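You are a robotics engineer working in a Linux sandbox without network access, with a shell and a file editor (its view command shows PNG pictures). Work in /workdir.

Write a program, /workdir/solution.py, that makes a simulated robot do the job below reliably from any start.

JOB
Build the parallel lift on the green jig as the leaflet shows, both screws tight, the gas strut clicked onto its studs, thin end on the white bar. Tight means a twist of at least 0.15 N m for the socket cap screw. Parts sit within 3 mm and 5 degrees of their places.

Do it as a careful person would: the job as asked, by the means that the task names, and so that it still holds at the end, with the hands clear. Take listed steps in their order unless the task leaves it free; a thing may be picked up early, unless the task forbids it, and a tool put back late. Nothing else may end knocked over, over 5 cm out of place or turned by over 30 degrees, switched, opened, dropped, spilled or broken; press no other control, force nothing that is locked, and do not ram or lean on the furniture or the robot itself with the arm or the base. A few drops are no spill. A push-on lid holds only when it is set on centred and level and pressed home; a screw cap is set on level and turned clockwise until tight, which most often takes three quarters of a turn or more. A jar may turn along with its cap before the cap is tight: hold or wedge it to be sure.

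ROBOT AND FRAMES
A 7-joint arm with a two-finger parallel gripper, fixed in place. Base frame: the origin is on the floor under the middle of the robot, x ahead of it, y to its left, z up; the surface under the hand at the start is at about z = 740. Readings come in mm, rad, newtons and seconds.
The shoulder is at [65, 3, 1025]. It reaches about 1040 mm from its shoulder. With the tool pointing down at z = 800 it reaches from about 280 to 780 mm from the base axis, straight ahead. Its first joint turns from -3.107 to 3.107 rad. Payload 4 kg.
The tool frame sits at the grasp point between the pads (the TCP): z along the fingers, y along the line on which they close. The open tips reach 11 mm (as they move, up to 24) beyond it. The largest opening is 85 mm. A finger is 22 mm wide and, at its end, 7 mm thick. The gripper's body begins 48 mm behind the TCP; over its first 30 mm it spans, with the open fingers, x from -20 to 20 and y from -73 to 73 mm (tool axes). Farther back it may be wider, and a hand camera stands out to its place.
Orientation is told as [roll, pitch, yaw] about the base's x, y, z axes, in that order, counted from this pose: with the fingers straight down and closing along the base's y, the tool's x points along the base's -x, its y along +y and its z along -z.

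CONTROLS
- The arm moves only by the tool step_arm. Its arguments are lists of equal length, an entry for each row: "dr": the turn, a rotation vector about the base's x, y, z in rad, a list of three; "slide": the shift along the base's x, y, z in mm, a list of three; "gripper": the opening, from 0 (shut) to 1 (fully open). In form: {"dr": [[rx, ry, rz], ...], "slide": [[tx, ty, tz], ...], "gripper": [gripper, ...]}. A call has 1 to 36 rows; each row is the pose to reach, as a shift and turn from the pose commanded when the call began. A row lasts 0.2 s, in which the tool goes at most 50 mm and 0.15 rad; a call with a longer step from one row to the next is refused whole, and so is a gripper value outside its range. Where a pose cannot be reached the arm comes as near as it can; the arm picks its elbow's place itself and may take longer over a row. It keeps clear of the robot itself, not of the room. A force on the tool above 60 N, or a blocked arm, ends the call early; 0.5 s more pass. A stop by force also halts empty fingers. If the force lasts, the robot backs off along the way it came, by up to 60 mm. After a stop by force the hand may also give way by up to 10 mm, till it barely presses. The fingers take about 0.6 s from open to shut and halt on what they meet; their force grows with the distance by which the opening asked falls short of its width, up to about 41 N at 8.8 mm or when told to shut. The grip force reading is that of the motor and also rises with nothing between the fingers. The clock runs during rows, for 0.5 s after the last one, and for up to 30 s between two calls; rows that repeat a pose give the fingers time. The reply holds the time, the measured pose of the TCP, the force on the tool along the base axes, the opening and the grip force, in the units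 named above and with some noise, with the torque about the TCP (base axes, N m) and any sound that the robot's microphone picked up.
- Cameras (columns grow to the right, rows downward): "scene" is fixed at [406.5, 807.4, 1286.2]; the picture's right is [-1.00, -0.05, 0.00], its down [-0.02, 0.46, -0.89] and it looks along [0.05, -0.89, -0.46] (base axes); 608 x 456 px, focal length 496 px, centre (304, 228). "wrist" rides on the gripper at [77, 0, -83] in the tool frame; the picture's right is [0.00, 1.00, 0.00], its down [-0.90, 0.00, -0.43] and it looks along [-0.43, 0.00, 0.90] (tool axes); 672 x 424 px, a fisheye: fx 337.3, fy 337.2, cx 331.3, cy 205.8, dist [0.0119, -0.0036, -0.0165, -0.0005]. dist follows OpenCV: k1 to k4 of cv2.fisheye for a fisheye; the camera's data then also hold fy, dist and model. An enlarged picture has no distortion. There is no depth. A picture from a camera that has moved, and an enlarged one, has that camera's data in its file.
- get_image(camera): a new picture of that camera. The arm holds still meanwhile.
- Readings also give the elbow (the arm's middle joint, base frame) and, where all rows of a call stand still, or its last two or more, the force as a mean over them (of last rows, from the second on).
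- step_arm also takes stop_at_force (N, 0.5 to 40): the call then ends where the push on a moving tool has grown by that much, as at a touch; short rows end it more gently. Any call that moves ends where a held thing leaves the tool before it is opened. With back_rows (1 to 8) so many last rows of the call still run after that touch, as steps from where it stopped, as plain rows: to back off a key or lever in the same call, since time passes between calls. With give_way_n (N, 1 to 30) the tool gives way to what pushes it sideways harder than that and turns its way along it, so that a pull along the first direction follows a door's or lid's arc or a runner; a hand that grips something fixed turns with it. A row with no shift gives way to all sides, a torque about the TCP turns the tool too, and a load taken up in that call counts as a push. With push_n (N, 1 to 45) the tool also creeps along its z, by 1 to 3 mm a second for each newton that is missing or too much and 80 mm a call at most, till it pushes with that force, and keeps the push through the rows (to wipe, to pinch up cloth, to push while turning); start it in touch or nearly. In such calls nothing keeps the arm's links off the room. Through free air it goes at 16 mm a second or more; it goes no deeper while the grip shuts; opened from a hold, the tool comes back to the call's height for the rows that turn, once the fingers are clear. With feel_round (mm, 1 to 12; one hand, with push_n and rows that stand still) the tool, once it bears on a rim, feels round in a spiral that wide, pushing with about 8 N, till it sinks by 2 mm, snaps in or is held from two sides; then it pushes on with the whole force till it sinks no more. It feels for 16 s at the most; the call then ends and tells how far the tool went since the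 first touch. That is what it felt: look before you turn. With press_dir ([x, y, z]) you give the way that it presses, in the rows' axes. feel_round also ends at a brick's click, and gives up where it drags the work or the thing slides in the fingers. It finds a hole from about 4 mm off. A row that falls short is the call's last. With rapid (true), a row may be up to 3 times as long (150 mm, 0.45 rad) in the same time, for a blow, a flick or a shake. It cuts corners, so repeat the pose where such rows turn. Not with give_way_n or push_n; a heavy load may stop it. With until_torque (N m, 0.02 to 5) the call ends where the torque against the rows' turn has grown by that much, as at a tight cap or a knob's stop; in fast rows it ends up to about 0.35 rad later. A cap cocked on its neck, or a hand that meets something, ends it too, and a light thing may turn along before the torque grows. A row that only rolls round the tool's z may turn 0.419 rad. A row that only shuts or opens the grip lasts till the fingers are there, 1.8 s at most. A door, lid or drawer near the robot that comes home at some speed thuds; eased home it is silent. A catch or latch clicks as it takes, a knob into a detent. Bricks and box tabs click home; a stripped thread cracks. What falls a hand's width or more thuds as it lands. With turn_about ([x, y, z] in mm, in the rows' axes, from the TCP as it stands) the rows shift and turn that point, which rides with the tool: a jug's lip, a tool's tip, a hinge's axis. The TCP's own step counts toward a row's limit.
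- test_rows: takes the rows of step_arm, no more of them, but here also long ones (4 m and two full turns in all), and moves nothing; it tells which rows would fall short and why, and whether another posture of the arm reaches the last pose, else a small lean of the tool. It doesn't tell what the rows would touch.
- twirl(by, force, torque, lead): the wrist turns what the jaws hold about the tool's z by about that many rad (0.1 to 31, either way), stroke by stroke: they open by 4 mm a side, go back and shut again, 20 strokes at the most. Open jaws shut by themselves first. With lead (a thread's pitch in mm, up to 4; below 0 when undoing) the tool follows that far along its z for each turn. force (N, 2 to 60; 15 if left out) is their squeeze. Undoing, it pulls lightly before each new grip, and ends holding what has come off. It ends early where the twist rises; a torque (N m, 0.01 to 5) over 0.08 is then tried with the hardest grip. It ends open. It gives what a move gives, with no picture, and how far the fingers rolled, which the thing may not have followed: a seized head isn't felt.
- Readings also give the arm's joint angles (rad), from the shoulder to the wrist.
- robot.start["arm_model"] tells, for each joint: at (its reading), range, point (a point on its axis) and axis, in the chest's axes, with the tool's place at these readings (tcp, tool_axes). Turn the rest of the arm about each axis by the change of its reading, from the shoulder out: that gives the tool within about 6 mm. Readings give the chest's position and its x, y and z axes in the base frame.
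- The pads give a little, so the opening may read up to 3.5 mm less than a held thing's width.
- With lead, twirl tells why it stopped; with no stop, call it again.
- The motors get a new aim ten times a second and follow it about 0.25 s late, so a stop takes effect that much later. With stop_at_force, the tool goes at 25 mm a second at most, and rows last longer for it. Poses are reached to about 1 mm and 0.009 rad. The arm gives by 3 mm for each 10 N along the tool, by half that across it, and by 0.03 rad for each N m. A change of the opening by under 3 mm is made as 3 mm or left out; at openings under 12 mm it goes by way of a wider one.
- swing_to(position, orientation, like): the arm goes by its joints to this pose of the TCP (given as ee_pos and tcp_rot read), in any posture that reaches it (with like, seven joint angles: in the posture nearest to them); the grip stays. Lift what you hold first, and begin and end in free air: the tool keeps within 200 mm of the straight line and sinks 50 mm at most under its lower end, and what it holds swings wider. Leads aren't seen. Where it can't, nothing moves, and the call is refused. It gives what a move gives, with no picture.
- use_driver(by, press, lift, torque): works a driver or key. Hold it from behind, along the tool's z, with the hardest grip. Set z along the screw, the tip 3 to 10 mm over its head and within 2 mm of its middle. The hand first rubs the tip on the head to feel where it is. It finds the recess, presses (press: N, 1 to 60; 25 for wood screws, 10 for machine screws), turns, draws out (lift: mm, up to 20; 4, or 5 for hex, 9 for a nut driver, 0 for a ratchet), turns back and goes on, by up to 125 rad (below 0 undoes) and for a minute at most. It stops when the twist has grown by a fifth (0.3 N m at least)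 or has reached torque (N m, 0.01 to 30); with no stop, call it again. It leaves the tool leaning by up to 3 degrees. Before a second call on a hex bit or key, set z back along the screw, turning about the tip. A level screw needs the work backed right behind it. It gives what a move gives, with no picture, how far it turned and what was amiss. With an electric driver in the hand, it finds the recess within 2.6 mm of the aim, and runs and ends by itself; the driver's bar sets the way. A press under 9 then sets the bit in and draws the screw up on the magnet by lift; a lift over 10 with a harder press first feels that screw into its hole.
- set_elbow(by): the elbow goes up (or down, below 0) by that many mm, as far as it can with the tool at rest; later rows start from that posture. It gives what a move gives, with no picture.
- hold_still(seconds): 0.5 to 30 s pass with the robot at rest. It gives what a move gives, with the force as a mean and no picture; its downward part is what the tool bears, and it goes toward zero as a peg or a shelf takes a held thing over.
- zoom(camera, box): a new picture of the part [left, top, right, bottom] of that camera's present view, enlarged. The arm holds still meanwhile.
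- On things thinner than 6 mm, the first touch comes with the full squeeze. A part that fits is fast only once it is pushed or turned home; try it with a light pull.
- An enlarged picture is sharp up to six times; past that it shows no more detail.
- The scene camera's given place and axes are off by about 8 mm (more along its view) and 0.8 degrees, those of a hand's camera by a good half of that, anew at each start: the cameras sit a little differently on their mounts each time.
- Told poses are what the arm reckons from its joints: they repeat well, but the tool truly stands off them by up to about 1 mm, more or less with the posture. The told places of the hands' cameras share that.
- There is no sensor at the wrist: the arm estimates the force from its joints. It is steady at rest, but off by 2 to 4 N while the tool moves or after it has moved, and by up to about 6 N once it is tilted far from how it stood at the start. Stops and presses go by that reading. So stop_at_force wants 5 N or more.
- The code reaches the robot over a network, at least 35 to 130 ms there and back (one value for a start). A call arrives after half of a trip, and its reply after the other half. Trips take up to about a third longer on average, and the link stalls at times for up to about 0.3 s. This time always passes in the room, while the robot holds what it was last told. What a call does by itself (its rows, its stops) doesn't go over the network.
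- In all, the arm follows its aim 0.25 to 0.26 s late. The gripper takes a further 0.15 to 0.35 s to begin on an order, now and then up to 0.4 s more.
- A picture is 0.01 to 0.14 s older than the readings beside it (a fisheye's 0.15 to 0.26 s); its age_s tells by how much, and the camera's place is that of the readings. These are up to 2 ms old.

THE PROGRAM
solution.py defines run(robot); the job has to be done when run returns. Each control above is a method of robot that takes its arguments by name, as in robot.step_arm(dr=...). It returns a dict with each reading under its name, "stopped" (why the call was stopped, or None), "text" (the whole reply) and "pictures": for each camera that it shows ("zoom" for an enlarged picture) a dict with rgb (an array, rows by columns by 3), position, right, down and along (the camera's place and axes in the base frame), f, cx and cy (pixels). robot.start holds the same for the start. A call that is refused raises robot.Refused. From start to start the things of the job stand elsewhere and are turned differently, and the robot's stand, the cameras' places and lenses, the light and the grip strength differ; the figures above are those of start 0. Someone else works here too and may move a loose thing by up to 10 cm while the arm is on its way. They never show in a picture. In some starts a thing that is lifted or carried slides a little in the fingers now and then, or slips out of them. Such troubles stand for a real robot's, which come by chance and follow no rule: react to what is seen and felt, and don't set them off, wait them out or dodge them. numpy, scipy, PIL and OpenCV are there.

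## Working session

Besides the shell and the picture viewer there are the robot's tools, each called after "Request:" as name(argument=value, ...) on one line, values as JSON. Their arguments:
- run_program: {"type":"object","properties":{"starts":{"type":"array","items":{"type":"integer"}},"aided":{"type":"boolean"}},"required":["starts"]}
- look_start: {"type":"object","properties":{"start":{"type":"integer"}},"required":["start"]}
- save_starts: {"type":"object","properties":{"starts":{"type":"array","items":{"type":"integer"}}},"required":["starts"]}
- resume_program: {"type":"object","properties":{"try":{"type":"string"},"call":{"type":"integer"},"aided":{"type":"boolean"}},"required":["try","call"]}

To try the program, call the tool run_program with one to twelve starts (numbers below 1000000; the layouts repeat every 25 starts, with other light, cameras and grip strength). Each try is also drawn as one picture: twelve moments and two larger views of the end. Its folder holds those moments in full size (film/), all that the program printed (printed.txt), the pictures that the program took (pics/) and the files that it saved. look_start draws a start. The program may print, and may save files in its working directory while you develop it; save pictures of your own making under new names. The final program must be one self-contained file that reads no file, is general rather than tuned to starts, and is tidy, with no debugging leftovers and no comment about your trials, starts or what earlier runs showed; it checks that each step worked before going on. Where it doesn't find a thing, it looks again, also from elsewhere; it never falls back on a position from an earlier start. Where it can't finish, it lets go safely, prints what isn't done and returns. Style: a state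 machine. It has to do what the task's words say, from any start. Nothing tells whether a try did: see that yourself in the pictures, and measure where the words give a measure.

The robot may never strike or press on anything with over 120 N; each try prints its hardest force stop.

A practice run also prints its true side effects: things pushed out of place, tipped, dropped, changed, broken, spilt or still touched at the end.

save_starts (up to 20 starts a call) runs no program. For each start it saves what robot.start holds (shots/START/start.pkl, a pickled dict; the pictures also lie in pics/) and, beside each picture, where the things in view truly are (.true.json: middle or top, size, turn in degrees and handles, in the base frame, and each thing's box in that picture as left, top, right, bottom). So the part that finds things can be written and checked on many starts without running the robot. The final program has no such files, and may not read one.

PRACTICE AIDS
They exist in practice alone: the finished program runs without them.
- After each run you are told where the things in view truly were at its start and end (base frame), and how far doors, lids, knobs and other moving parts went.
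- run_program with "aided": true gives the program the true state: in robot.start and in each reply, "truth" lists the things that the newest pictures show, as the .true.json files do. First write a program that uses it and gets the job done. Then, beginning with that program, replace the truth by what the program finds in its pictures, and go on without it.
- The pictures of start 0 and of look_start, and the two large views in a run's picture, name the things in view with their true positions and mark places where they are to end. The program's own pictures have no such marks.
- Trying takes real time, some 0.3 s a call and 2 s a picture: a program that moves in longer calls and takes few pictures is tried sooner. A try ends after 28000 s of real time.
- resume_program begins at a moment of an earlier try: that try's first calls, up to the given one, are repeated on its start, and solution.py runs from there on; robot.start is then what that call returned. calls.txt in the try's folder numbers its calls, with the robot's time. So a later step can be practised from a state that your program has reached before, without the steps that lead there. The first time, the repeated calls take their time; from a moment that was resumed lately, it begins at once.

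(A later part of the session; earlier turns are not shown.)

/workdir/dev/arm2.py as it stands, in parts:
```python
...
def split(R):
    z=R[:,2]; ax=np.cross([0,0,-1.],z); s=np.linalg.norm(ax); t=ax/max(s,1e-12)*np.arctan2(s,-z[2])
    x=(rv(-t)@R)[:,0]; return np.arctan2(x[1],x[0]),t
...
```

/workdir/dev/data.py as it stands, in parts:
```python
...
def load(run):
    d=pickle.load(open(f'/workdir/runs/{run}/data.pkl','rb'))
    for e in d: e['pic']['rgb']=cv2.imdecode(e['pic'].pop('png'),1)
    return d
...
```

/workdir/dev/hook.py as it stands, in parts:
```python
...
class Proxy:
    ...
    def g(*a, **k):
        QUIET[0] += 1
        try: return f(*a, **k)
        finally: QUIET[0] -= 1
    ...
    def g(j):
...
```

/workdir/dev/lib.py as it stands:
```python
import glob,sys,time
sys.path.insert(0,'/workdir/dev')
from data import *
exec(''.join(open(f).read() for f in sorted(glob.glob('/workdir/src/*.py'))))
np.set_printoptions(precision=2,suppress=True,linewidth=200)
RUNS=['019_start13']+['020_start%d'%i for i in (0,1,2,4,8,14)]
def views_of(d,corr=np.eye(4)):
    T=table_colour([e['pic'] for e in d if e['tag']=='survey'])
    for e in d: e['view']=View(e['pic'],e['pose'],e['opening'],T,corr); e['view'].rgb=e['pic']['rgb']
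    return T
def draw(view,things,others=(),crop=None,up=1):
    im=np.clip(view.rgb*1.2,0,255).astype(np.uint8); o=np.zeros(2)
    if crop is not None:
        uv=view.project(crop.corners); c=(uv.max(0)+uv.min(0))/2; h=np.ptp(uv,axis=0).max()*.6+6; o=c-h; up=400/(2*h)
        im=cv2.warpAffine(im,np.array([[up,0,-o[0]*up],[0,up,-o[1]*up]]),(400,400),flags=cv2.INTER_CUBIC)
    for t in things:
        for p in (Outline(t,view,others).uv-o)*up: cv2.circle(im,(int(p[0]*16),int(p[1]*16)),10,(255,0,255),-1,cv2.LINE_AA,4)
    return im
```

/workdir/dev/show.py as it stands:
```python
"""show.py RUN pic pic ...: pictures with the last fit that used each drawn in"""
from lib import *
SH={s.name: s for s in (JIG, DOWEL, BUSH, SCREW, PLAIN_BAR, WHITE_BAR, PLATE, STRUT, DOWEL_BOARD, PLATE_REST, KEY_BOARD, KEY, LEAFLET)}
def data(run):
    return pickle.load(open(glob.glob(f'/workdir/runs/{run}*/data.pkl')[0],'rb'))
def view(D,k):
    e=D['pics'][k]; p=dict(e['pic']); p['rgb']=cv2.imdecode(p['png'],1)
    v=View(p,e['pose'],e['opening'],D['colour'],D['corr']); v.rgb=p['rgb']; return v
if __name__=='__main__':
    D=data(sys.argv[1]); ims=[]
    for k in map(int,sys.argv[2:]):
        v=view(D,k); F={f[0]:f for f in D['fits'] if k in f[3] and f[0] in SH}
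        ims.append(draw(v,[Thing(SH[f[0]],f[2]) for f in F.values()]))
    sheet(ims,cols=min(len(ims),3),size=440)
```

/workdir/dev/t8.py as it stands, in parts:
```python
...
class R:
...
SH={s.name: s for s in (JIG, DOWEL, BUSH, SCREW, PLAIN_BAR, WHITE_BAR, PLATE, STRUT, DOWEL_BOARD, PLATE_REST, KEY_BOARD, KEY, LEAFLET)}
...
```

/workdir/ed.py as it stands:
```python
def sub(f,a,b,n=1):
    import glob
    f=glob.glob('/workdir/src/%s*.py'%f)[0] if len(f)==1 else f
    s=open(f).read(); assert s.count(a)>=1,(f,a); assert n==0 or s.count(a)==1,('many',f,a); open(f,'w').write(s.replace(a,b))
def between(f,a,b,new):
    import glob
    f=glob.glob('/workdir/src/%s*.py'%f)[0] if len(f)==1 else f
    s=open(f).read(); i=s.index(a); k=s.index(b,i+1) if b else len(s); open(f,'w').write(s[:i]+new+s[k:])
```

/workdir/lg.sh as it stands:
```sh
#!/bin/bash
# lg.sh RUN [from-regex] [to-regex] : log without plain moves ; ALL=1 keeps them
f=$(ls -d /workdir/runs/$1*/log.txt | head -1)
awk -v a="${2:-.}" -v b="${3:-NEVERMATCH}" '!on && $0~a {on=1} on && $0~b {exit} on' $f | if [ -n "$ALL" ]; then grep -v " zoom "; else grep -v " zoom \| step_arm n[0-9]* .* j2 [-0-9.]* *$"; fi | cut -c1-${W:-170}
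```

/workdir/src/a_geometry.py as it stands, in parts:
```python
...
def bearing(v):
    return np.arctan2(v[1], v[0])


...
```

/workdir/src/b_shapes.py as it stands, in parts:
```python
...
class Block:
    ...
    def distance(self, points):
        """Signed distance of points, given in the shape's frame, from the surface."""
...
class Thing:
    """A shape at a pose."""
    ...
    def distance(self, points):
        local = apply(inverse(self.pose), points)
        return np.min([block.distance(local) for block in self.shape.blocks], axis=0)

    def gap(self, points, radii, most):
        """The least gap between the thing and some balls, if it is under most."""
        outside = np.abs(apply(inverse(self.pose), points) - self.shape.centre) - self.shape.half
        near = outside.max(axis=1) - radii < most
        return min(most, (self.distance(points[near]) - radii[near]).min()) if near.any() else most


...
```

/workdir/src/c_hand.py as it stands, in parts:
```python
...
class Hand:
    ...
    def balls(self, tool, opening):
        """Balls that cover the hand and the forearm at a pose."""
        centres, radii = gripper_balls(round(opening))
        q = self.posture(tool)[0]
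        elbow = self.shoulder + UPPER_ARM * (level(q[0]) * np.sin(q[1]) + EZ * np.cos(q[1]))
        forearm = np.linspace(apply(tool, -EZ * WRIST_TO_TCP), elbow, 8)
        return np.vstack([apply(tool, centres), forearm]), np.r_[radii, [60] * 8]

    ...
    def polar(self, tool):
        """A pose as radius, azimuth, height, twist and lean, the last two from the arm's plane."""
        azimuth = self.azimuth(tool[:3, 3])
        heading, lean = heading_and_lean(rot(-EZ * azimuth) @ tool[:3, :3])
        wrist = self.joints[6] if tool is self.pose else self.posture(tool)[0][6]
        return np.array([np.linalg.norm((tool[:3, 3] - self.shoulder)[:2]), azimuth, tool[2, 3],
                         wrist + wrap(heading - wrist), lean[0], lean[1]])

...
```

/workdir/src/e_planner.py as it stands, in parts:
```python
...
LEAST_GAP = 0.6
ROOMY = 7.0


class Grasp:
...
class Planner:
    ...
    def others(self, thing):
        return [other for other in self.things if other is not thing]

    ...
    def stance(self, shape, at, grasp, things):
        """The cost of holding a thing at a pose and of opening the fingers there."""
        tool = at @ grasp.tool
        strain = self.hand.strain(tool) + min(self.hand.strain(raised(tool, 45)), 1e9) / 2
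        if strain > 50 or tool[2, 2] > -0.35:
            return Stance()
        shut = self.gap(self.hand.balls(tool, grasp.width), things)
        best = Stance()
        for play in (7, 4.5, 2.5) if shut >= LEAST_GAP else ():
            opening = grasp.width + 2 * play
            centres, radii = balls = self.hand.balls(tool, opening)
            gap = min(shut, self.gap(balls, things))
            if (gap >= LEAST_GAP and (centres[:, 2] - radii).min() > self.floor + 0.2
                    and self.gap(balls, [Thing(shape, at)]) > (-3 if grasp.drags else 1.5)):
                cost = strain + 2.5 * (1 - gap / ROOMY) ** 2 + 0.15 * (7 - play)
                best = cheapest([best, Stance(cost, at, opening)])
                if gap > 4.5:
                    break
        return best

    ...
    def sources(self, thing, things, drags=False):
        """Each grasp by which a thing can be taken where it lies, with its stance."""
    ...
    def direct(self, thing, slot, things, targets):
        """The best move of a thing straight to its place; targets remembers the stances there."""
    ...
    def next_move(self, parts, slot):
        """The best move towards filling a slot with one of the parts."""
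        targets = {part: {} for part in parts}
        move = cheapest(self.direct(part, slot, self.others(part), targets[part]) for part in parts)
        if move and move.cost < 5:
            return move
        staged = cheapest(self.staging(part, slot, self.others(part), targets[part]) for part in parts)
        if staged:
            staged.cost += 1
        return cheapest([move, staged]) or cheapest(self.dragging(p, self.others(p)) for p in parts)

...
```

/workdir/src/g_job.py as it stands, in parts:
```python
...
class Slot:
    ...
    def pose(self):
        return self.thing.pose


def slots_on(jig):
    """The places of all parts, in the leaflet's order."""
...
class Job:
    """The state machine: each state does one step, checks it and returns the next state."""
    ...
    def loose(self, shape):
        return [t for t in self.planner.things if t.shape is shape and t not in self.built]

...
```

```bash
cd /workdir; ALL=1 W=900 ./lg.sh 027 "take screw 1" "take screw 2" | sed 's/TEXT clock.*turn about//; s/chest position.*1.0]]//' | cut -c1-250
```

```text
== take screw 1 after call 682
   #683 step_arm n8  pos [ 392.7 -369.7  798.7] F [-0.9 -3.5 -0.2] w 26.9 j2 0.41  
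      fit r3.0 f4 screw [ 380.48 -375.48  746.58] yaw 25.9 sc 0.80 sh 0.19 wk 0.14 share 1.00 moved [ 0.14 -0.09  0.91] turn 0.5 pics [0, 1]
      fit r0.5 f- screw [ 380.53 -375.52  746.58] yaw 25.6 sc 0.77 sh 0.19 wk 0.12 share 1.00 moved [ 0.05 -0.05  0.  ] turn 0.3 pics [1]
   #685 step_arm n5  pos [ 392.2 -369.1  786.5] F [ 0.8 -2.   2.2] w 26.9 j2 0.41  
   #686 step_arm n9 {'stop_at_force': 8.0} pos [ 392.9 -370.   768.6] F [-0.8 -1.8  2.3] w 26.9 j2 0.40  
   #687 step_arm n2  pos [ 392.9 -370.   768.7] F [-0.7 -1.8  2.4] w 12.7 j2 0.40  
   #688 step_arm n1  pos [ 393.4 -369.5  784.3] F [ 0.4 -1.6 -0.7] w 12.7 j2 0.41  
== aim screw 1 after call 688
   #689 step_arm n36  pos [ 567.1 -151.   875.9] F [ 0.8 -2.7 -1. ] w 12.7 j2 0.04  
   #690 step_arm n19  pos [605.3  -8.3 891.7] F [-0.3 -3.3 -0.4] w 12.7 j2 -0.09  
      fit r4.0 f2 plate [633.46 -75.26 789.62] yaw 0.0 sc 0.33 sh 0.37 wk 0.34 share 0.45 moved [0.08 1.14 0.  ] turn 0.0 pics [2]
      fit r1.8 f2 mark [633.45 -74.91 793.32] yaw 0.0 sc 0.00 sh 0.51 wk 0.51 share 1.00 moved [-0.01  0.36  0.  ] turn 0.0 pics [2]
      fit r5.0 f5 screw [615.4  -32.06 876.48] yaw 111.5 sc 0.23 sh 0.23 wk 0.22 share 0.69 moved [ 2.64 -5.58  1.6 ] turn 6.9 pics [3]
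      fit r0.5 f1 screw [612.59 -26.05 873.8 ] yaw 112.2 sc 0.14 sh 0.14 wk 0.13 share 0.67 moved [-0.17  0.43 -1.09] turn 0.0 pics [3]
== insert screw 1 after call 692
   #693 step_arm n9  pos [625.3 -56.3 828.3] F [ 1.5 -2.1 -1.2] w 12.7 j2 -0.05  
   #694 step_arm n4  pos [625.2 -56.3 828.2] F [ 1.5 -2.1 -1.3] w 12.7 j2 -0.05  
   #695 step_arm n4  pos [626.6 -57.  828.5] F [ 0.7 -3.3 -1.4] w 12.7 j2 -0.05  
   #696 step_arm n4  pos [625.7 -56.  828.6] F [ 0.2 -3.7 -1. ] w 12.7 j2 -0.05  
   #697 step_arm n4  pos [625.7 -57.1 828.7] F [-1.2 -2.1 -1.3] w 12.7 j2 -0.06  
   #698 step_arm n1  pos [625.9 -57.1 825.4] F [-1.2 -1.2  0.6] w 12.7 j2 -0.05  
   #699 step_arm n1  pos [625.6 -56.8 823. ] F [ 0.5 -3.3  0.1] w 12.7 j2 -0.05  
   #700 step_arm n1  pos [625.8 -56.9 821.2] F [ 0.8 -2.8  0.9] w 12.7 j2 -0.05  
   #701 step_arm n1  pos [625.8 -56.8 818.6] F [ 0.1 -2.7  0.8] w 12.7 j2 -0.05  
   #702 step_arm n1  pos [625.9 -56.8 816. ] F [ 0.3 -2.5 -0.1] w 12.7 j2 -0.05  
   #703 step_arm n1  pos [625.8 -56.8 816.1] F [ 0.3 -2.4  0. ] w 12.7 j2 -0.05  
   #704 step_arm n2  pos [625.9 -56.8 816.2] F [ 0.2 -2.5  0.1] w 26.9 j2 -0.05  
   #705 step_arm n2  pos [626.4 -56.7 835.5] F [ 0.  -2.8 -2.3] w 26.9 j2 -0.05  
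== choose screw 1 after call 705
   move screw [ 380.48 -375.48  746.58] final cost 0.3+0.4+1.3 open 27 27 from [497.17  -0.84 767.6   -1.86  -0.24   0.07] to [568.75  -0.1  816.57   2.06  -1.03  -0.55]
== tighten screw 1 after call 705
   #706 step_arm n31  pos [633.5 -74.8 840.1] F [-1.2 -1.4 -1.1] w 26.9 j2 -0.30  
   #707 step_arm n4  pos [633.4 -74.8 840.3] F [-1.9 -1.4  0.3] w 26.9 j2 -0.31  
   #708 step_arm n8 {'stop_at_force': 8.0} pos [633.5 -75.4 825.4] F [-1.5 -2.   2. ] w 26.9 j2 -0.30  
   #709 twirl n0 {'by': 25, 'force': 15, 'torque': 0.25, 'lead': 1.25} pos [633.  -75.7 822.9] F [-2.9 -1.4  1.3] w 19.7 j2 0.76  
      TEXT clock: 975.5 | ee_pos: [633.0, -75.7, 822.9] | tcp_rot: [0.002, -0.009, -0.311] | wrist_force: [-2.9, -1.4, 1.3] | mean force: [-2.78, -1.11, 1.19] | ft_torque: [0.17, -0.28, 0.13] | width: 19.7 | finger_force: 0.0 | joint angles: [0.25, 0
   #710 twirl n0 {'by': 25, 'force': 15, 'torque': 0.25, 'lead': 1.25} pos [633.1 -75.6 819.6] F [-2.1 -0.6 -0.4] w 19.7 j2 0.80  
      TEXT clock: 1045.8 | ee_pos: [633.1, -75.6, 819.6] | tcp_rot: [-0.002, -0.021, -0.314] | wrist_force: [-2.1, -0.6, -0.4] | mean force: [-2.01, -0.64, -0.43] | ft_torque: [0.0, -0.17, 0.04] | width: 19.7 | finger_force: 0.0 | joint angles: [0.27
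   #711 twirl n0 {'by': 25, 'force': 15, 'torque': 0.25, 'lead': 1.25} pos [633.2 -75.9 818.5] F [-1.6 -3.  -0.4] w 19.7 j2 0.26 the twist at the wrist rose to the torque asked for 
      TEXT clock: 1116.0 | ee_pos: [633.2, -75.9, 818.5] | tcp_rot: [0.0, 0.0, 1.988] | wrist_force: [-1.6, -3.0, -0.4] | mean force: [-1.54, -3.01, -0.32] | ft_torque: [0.35, -0.12, 0.0] | width: 19.7 | finger_force: 0.1 | joint angles: [0.003, 0.85
   #712 step_arm n1  pos [633.6 -75.3 833.4] F [-0.5 -3.1  0. ] w 19.7 j2 0.27  
   #713 step_arm n14  pos [633.5 -75.1 837.6] F [-1.9 -0.8 -0.4] w 0.0 j2 0.01  
   #714 step_arm n1  pos [632.8 -75.2 835.1] F [-1.8 -0.2  0.6] w 0.0 j2 0.01  
   #715 step_arm n1  pos [633.  -75.2 832.9] F [-1.6 -0.5 -0.1] w 0.0 j2 0.01  
   #716 step_arm n1  pos [633.3 -75.2 830.2] F [-0.9 -0.9 -0.5] w 0.0 j2 0.01  
   #717 step_arm n1  pos [633.2 -75.4 827.8] F [ 1.  -0.9  0.3] w 0.0 j2 0.01  
   #718 step_arm n1  pos [633.1 -75.2 826. ] F [ 1.  -1.1  1.7] w 0.0 j2 0.01  
   #719 step_arm n1  pos [633.1 -75.1 825.9] F [ 1.3 -0.9  5. ] w 0.0 j2 0.01  
   #720 step_arm n1  pos [633.  -75.1 825.9] F [-0.3 -0.8  9.7] w 0.0 j2 0.01  
   #721 step_arm n1  pos [633.  -75.1 825.9] F [ 0.7 -1.1  2. ] w 0.0 j2 0.01  
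   #722 step_arm n1  pos [633.  -74.6 838.2] F [ 0.2 -0.8 -3. ] w 0.0 j2 0.01  
   PUSHED proud 0.18
== choose screw 1 after call 722
   move screw [ 436.81 -399.66  745.68] final cost 0.6+0.0+2.1 open 27 27 from [562.91  -0.81 767.6    0.07  -0.02   0.25] to [591.01  -0.55 816.57  -1.42  -1.16  -0.18]
== inspect screw 2 after call 722
   #723 step_arm n13  pos [ 418.2 -382.7  873.6] F [-1.1 -0.2  1.1] w 26.9 j2 0.17  
      fit r7.0 f- screw [ 436.49 -399.53  745.68] yaw -41.5 sc 0.74 sh 0.19 wk 0.16 share 1.00 moved [-0.32  0.13  0.  ] turn 1.1 pics [4]
   move screw [ 436.49 -399.53  745.68] final cost 0.6+0.0+2.1 open 27 27 from [562.57  -0.81 767.6    0.09  -0.02   0.25] to [591.01  -0.55 816.57  -1.42  -1.16  -0.18]
```

```bash
cd /workdir; ALL=1 W=900 ./lg.sh 027 "aim strut" | awk '/insert|click|fit|PUSHED|snap|click|!!/ || (/step_arm/ && NR%2==0)' | cut -c1-150;  grep "TEXT" runs/027_start0/log.txt | head -3 | sed 's/.*elbow[^|]*|//; s/chest position.*1.0]]//'; cd dev; python3 show.py 027 2 3 7 12; cp /tmp/a.png /tmp/b.png; python3 show.py 026 44 37; cd ..; python3 - <<'EOF'
import cv2,numpy as np
a=cv2.imread('/tmp/b.png'); b=cv2.imread('/tmp/a.png'); a[440:,440:]=b; cv2.imwrite('/tmp/a.png',a)
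EOF
ls runs/027_start0 runs/027_start0/film
```

```text
   #774 step_arm n23  pos [ 614.2 -176.7  843.7] F [ 0.8 -1.5 -1.3] w 17.3 j2 0.26  
      fit r5.0 f5 strut [ 617.75 -195.85  823.18] yaw -90.5 sc 0.37 sh 0.32 wk 0.26 share 0.71 moved [-0.72  0.74 -0.59] turn 0.5 pics [11]
      fit r0.5 f1 strut [ 618.47 -196.07  823.77] yaw -90.6 sc 0.33 sh 0.20 wk 0.15 share 0.73 moved [0.01 0.52 0.  ] turn 0.0 pics [11]
== insert strut after call 775
   #776 step_arm n7  pos [ 613.8 -176.5  831.6] F [-0.6 -1.7 -0.6] w 17.3 j2 0.24  
   #778 step_arm n4  pos [ 614.  -175.6  832.5] F [-1.6 -1.1 -1.4] w 17.3 j2 0.25  
   #780 step_arm n4  pos [ 614.1 -176.4  832.2] F [-1.7 -2.  -1.6] w 17.3 j2 0.25  
   #782 step_arm n1  pos [ 614.9 -176.4  827. ] F [-1.  -3.2 -0.5] w 17.3 j2 0.25  
   #784 step_arm n1  pos [ 614.3 -175.9  822.3] F [-4.  -0.5 -1.7] w 17.3 j2 0.24  
   #786 step_arm n1  pos [ 613.9 -175.7  820.8] F [-4.6 -0.3  1.5] w 17.3 j2 0.24  
   #788 step_arm n1  pos [ 613.9 -175.6  820.5] F [-5.5 -0.1  5.8] w 17.3 j2 0.24  
   #790 step_arm n1  pos [ 613.9 -175.7  820.5] F [-4.4 -0.1  6.7] w 17.3 j2 0.24  
   #792 step_arm n1  pos [ 613.9 -175.7  820.4] F [-5.4  0.3  9.9] w 17.3 j2 0.24  
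   #794 step_arm n1  pos [ 613.9 -175.7  820.4] F [-6.6  0.5 12.9] w 17.3 j2 0.24  
   #796 step_arm n2  pos [ 614.9 -176.5  820.5] F [-0.4 -2.7 -1. ] w 31.2 j2 0.24  
== click_on strut after call 797
   #799 step_arm n1  pos [ 619.1 -118.5  837.5] F [-1.4 -2.3  0.5] w 0.0 j2 -0.01  
   #801 step_arm n1  pos [ 617.9 -118.9  831.9] F [-1.3 -0.6  1.9] w 0.0 j2 -0.01  
   #803 step_arm n1  pos [ 619.1 -118.9  831.8] F [-2.5 -1.7  7.9] w 0.0 j2 -0.01  
   #805 step_arm n1  pos [ 619.  -118.9  831.7] F [-3.3 -1.2 14.9] w 0.0 j2 -0.01  
   #807 step_arm n1  pos [ 618.9 -118.9  831.6] F [-4.3 -1.7 22.3] w 0.0 j2 -0.01  
   #809 step_arm n1  pos [ 618.7 -118.7  830.8] F [-5.5 -1.3 29. ] w 0.0 j2 -0.01  snap
   #811 step_arm n1  pos [ 618.6 -118.7  830.8] F [-6.1 -0.9 35.8] w 0.0 j2 -0.01  
   #813 step_arm n1  pos [ 618.5 -118.7  830.7] F [-7.3 -0.4 43. ] w 0.0 j2 -0.01  
   #815 step_arm n1  pos [ 618.1 -118.7  843.3] F [-1.6 -1.3 -0.7] w 0.0 j2 -0.01  
   PUSHED proud -0.32
   #816 step_arm n10  pos [ 618.7 -273.4  839.5] F [-1.7 -2.  -0.9] w 0.0 j2 0.05  
   #818 step_arm n1  pos [ 618.8 -273.2  835.2] F [-2.  -2.3  1.5] w 0.0 j2 0.05  
   #820 step_arm n1  pos [ 618.4 -273.1  830.7] F [-1.7 -2.6  3.6] w 0.0 j2 0.05  
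   #822 step_arm n1  pos [ 618.3 -273.1  830.6] F [-2.4 -1.6 10. ] w 0.0 j2 0.05  
   #824 step_arm n1  pos [ 618.2 -273.1  830.5] F [-2.7 -2.  16.2] w 0.0 j2 0.05  
   #826 step_arm n1  pos [ 618.2 -273.1  830.5] F [-3.6 -1.  22.8] w 0.0 j2 0.04  
   #828 step_arm n1  pos [ 618.1 -273.1  830.4] F [-5.   0.1 29.7] w 0.0 j2 0.04  
   #830 step_arm n1  pos [ 618.1 -273.   830.4] F [-5.8  0.1 36.3] w 0.0 j2 0.04  
   #832 step_arm n1  pos [ 618.  -273.   830.4] F [-6.1  0.8 41.3] w 0.0 j2 0.04  
   #834 step_arm n1  pos [ 618.2 -273.4  842.2] F [-0.4 -1.1  0.3] w 0.0 j2 0.05  
   PUSHED proud -0.62
  | fingers rolled: 15.882 | strokes: 6
  | fingers rolled: 15.708 | strokes: 6
  | fingers rolled: 7.662 | strokes: 7 | stopped: the twist at the wrist rose to the torque asked for
runs/027_start0:
calls.txt
data.pkl
film
film.png
log.txt
pics
printed.txt
solution.py

runs/027_start0/film:
00_0s.png
01_37s.png
02_88s.png
03_154s.png
04_212s.png
05_295s.png
06_455s.png
07_624s.png
08_814s.png
09_975s.png
10_1176s.png
11_1449s.pngTraceback (most recent call last):
  File "/workdir/dev/show.py", line 12, in <module>
    v=view(D,k); F={f[0]:f for f in D['fits'] if k in f[3] and f[0] in SH}
  File "/workdir/dev/show.py", line 7, in view
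    e=D['pics'][k]; p=dict(e['pic']); p['rgb']=cv2.imdecode(p['png'],1)
      ~~~~~~~~~^^^
IndexError: list index out of range
```

View /tmp/a.png

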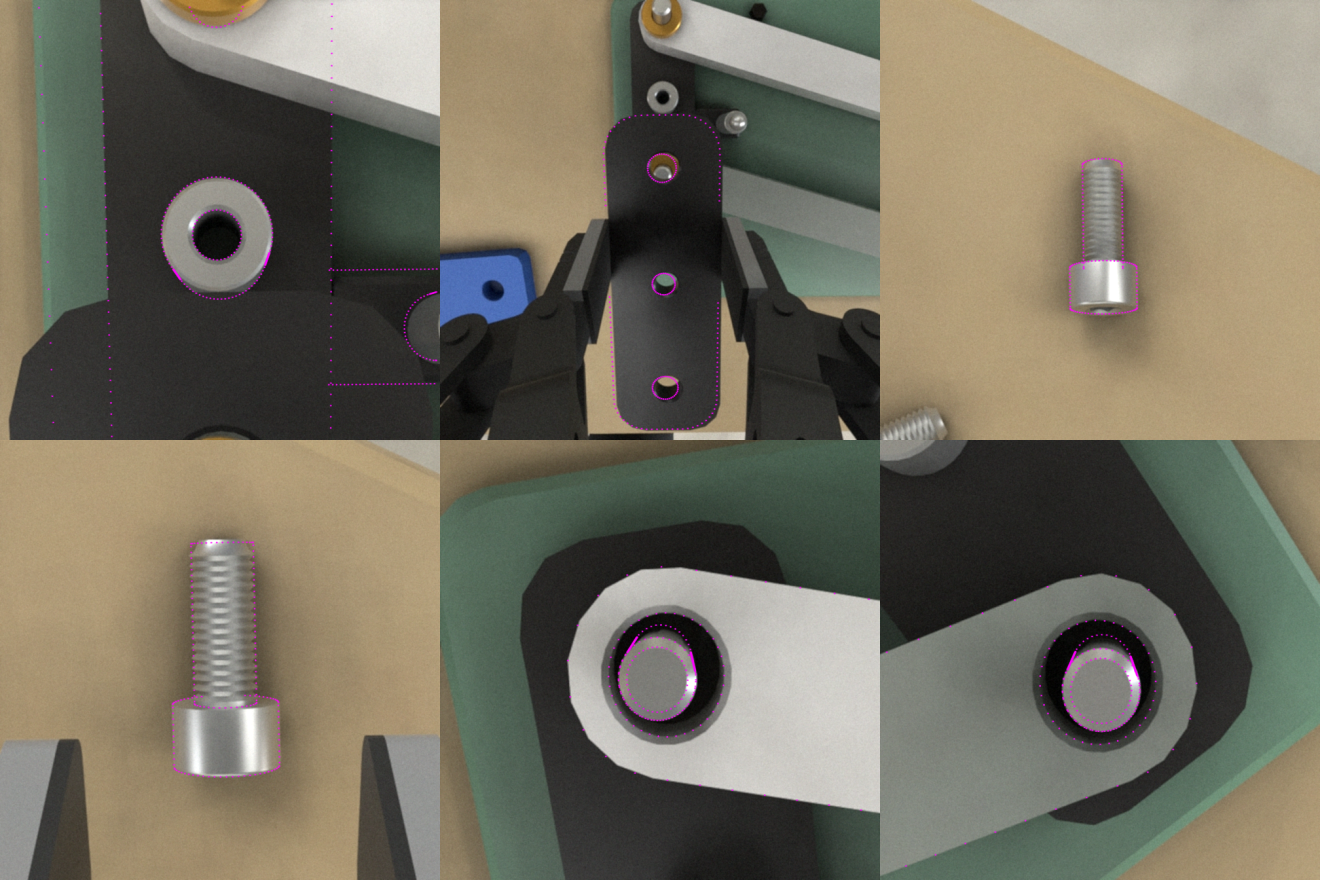

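View /workdir/runs/027_start0/film.png

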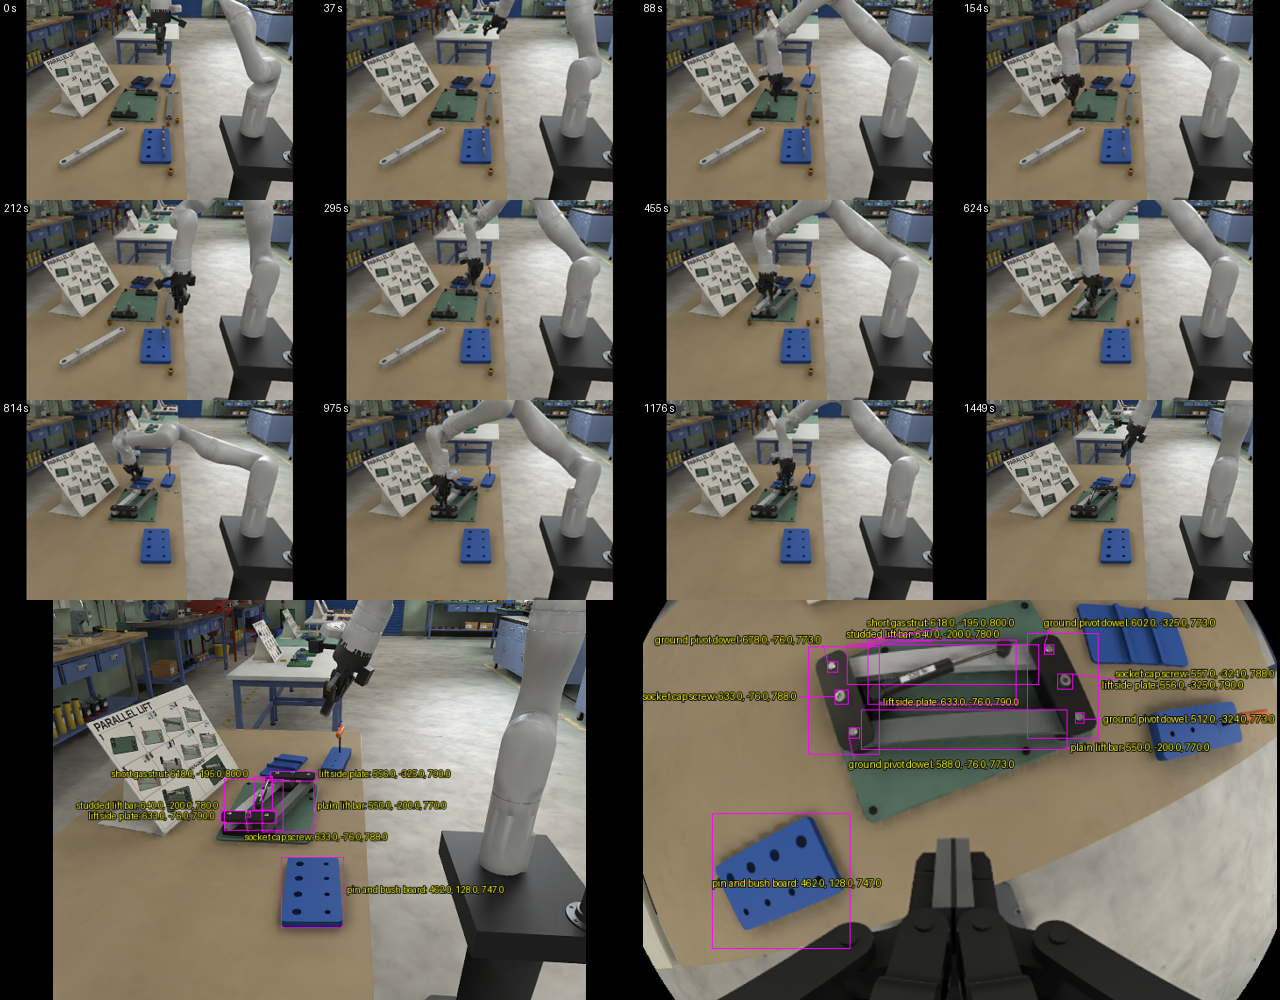

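```bash
cd /workdir; for d in runs/019* runs/020* runs/02[3-7]*; do echo $d $(stat -c %y $d/solution.py | cut -c12-19) $(stat -c %y $d/film.png | cut -c12-19) $(ls $d/pics/*.png | wc -l) $(stat -c %y $(ls $d/pics/*.png | head -1) | cut -c12-19)  $(stat -c %y $(ls $d/pics/*.png | tail -1) | cut -c12-19) $(tail -1 $d/calls.txt); done; stat -c %y solution.py; cd dev; python3 show.py 027 2 3 7
```

```text
runs/019_start13 09:22:47 00:00:00 28 00:00:00 00:00:00 53 88.0 s zoom
runs/020_start0 09:24:36 00:00:00 29 00:00:00 00:00:00 55 88.5 s zoom
runs/020_start1 09:24:21 00:00:00 30 00:00:00 00:00:00 57 94.4 s zoom
runs/020_start14 09:24:21 00:00:00 30 00:00:00 00:00:00 57 99.8 s zoom
runs/020_start17 09:24:35 00:00:00 3 00:00:00 00:00:00 4 12.1 s step_arm
runs/020_start2 09:24:21 00:00:00 29 00:00:00 00:00:00 55 90.4 s zoom
runs/020_start4 09:24:21 00:00:00 29 00:00:00 00:00:00 56 94.2 s zoom
runs/020_start8 09:24:36 00:00:00 30 00:00:00 00:00:00 57 94.6 s zoom
runs/023_start0 10:04:40 00:00:00 21 00:00:00 00:00:00 48 108.8 s zoom
runs/024_start0 10:08:19 00:00:00 24 00:00:00 00:00:00 292 326.5 s step_arm
runs/025_start0 10:15:09 00:00:00 24 00:00:00 00:00:00 92 122.9 s zoom
runs/026_start0 10:16:55 00:00:00 81 00:00:00 00:00:00 684 867.3 s zoom
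runs/027_start0 10:58:49 00:00:00 12 00:00:00 00:00:00 835 1449.4 s step_arm
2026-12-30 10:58:14.553693543 +0000
```

View /tmp/a.png

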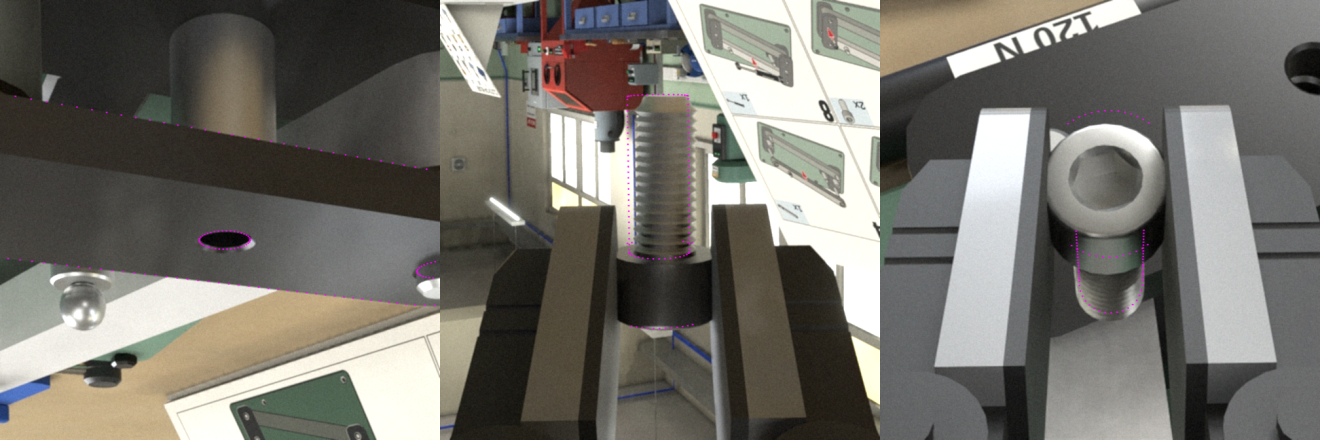

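```bash
cd /workdir; python3 - <<'EOF'
from ed import *
sub('e','''        shut = self.gap(self.hand.balls(tool, grasp.width), things)
''','''        strain += 1.5 * np.arccos(-(SIGHT_LINES @ tool[2, :3]).min())
        shut = self.gap(self.hand.balls(tool, grasp.width), things)
''')
sub('e','ROOMY = 7.0\n','ROOMY = 7.0\nSIGHT_LINES = np.array([(-np.sin(slant), 0, np.cos(slant)) for slant in (0.01, 0.2, 0.4, 0.54)])\n')
sub('e','move.cost < 5:','move.cost < 6:')
EOF
cd dev; cat > t11.py <<'EOF'
exec(open('t8.py').read().split("for r in")[0])
def world(r,upto):
    j=Job(R(r.split('start')[1])); W=[Thing(SH[n],p) for n,p in pickle.load(open(f'world_{r}.pkl','rb'))]
    j.jig=W[0]; j.jig.pose[2,3]=740; j.slots=slots_on(j.jig)
    for s in j.slots[:upto]: s.filled=True
    done={s.shape for s in j.slots[:upto]}-{j.slots[upto].shape}
    j.planner.things=j.built+[t for t in W[1:] if t.shape not in done]; return j
if __name__=='__main__':
  for r,k in (('020_start1',11),('020_start1',13),('020_start2',13)):
    j=world(r,k); P=j.planner; s=j.slots[k]; print(r,s.name,'slot polar',j.hand.polar(s.pose)[:2])
    for t in j.loose(s.shape):
        S=sorted(P.sources(t,P.others(t)),key=lambda p:p[0].cost+p[1].cost)
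        print('  ',t.centre,j.hand.polar(pose(t.centre))[:2],'yaw',bearing(t.pose[:3,0]),len(S),[(round(g.cost,1),round(st.cost,1)) for g,st in S[:4]],'near',[(o.shape.name,round(o.distance(t.shell).min(),1)) for o in P.others(t) if o.distance(t.shell).min()<60])
    T={}; P.direct(t,s,P.others(t),T); print('   targets',sum(np.isfinite(x.cost) for x in T.values()),len(T))
EOF
python3 t11.py
```

```text
020_start1 plate 2 slot polar [638.07  -0.36]
   [ 636.82 -388.14  760.  ] [695.25  -0.59] yaw 1.2752817348024834 168 [(0.0, np.float64(0.3)), (0.0, np.float64(0.3)), (0.2, np.float64(0.3)), (0.2, np.float64(0.3))] near [('plate', np.float64(30.2)), ('plate rest', np.float64(0.0)), ('key board', np.float64(30.9))]
   [ 706.37 -408.76  760.  ] [764.78  -0.56] yaw 1.2685285144436067 0 [] near [('plate', np.float64(30.2)), ('plate rest', np.float64(0.0))]
   targets 258 308
020_start1 screw 2 slot polar [638.07  -0.36]
   [ 576.39 -260.77  745.56] [578.49  -0.47] yaw 2.3730146603459126 0 [] near [('jig', np.float64(4.5)), ('dowel', np.float64(39.8)), ('plain bar', np.float64(33.0)), ('bush', np.float64(38.9)), ('plate', np.float64(41.8))]
   [ 477.32 -351.84  745.56] [545.85  -0.7 ] yaw 1.773050569702995 9 [(0.4, np.float64(2.2)), (0.6, np.float64(2.9)), (0.4, np.float64(3.7)), (0.9, np.float64(3.5))] near [('key board', np.float64(14.6))]
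   targets 22 50
020_start2 screw 2 slot polar [568.41  -0.51]
   [ 371.37 -513.3   745.56] [600.54  -1.03] yaw 0.3563435187928368 24 [(0.0, np.float64(0.3)), (0.0, np.float64(0.3)), (0.3, np.float64(0.4)), (0.3, np.float64(0.4))] near [('key board', np.float64(13.7))]
   [ 397.84 -424.01  745.56] [542.35  -0.9 ] yaw -2.773352937179909 0 [] near [('key board', np.float64(-0.2))]
   targets 22 50
```

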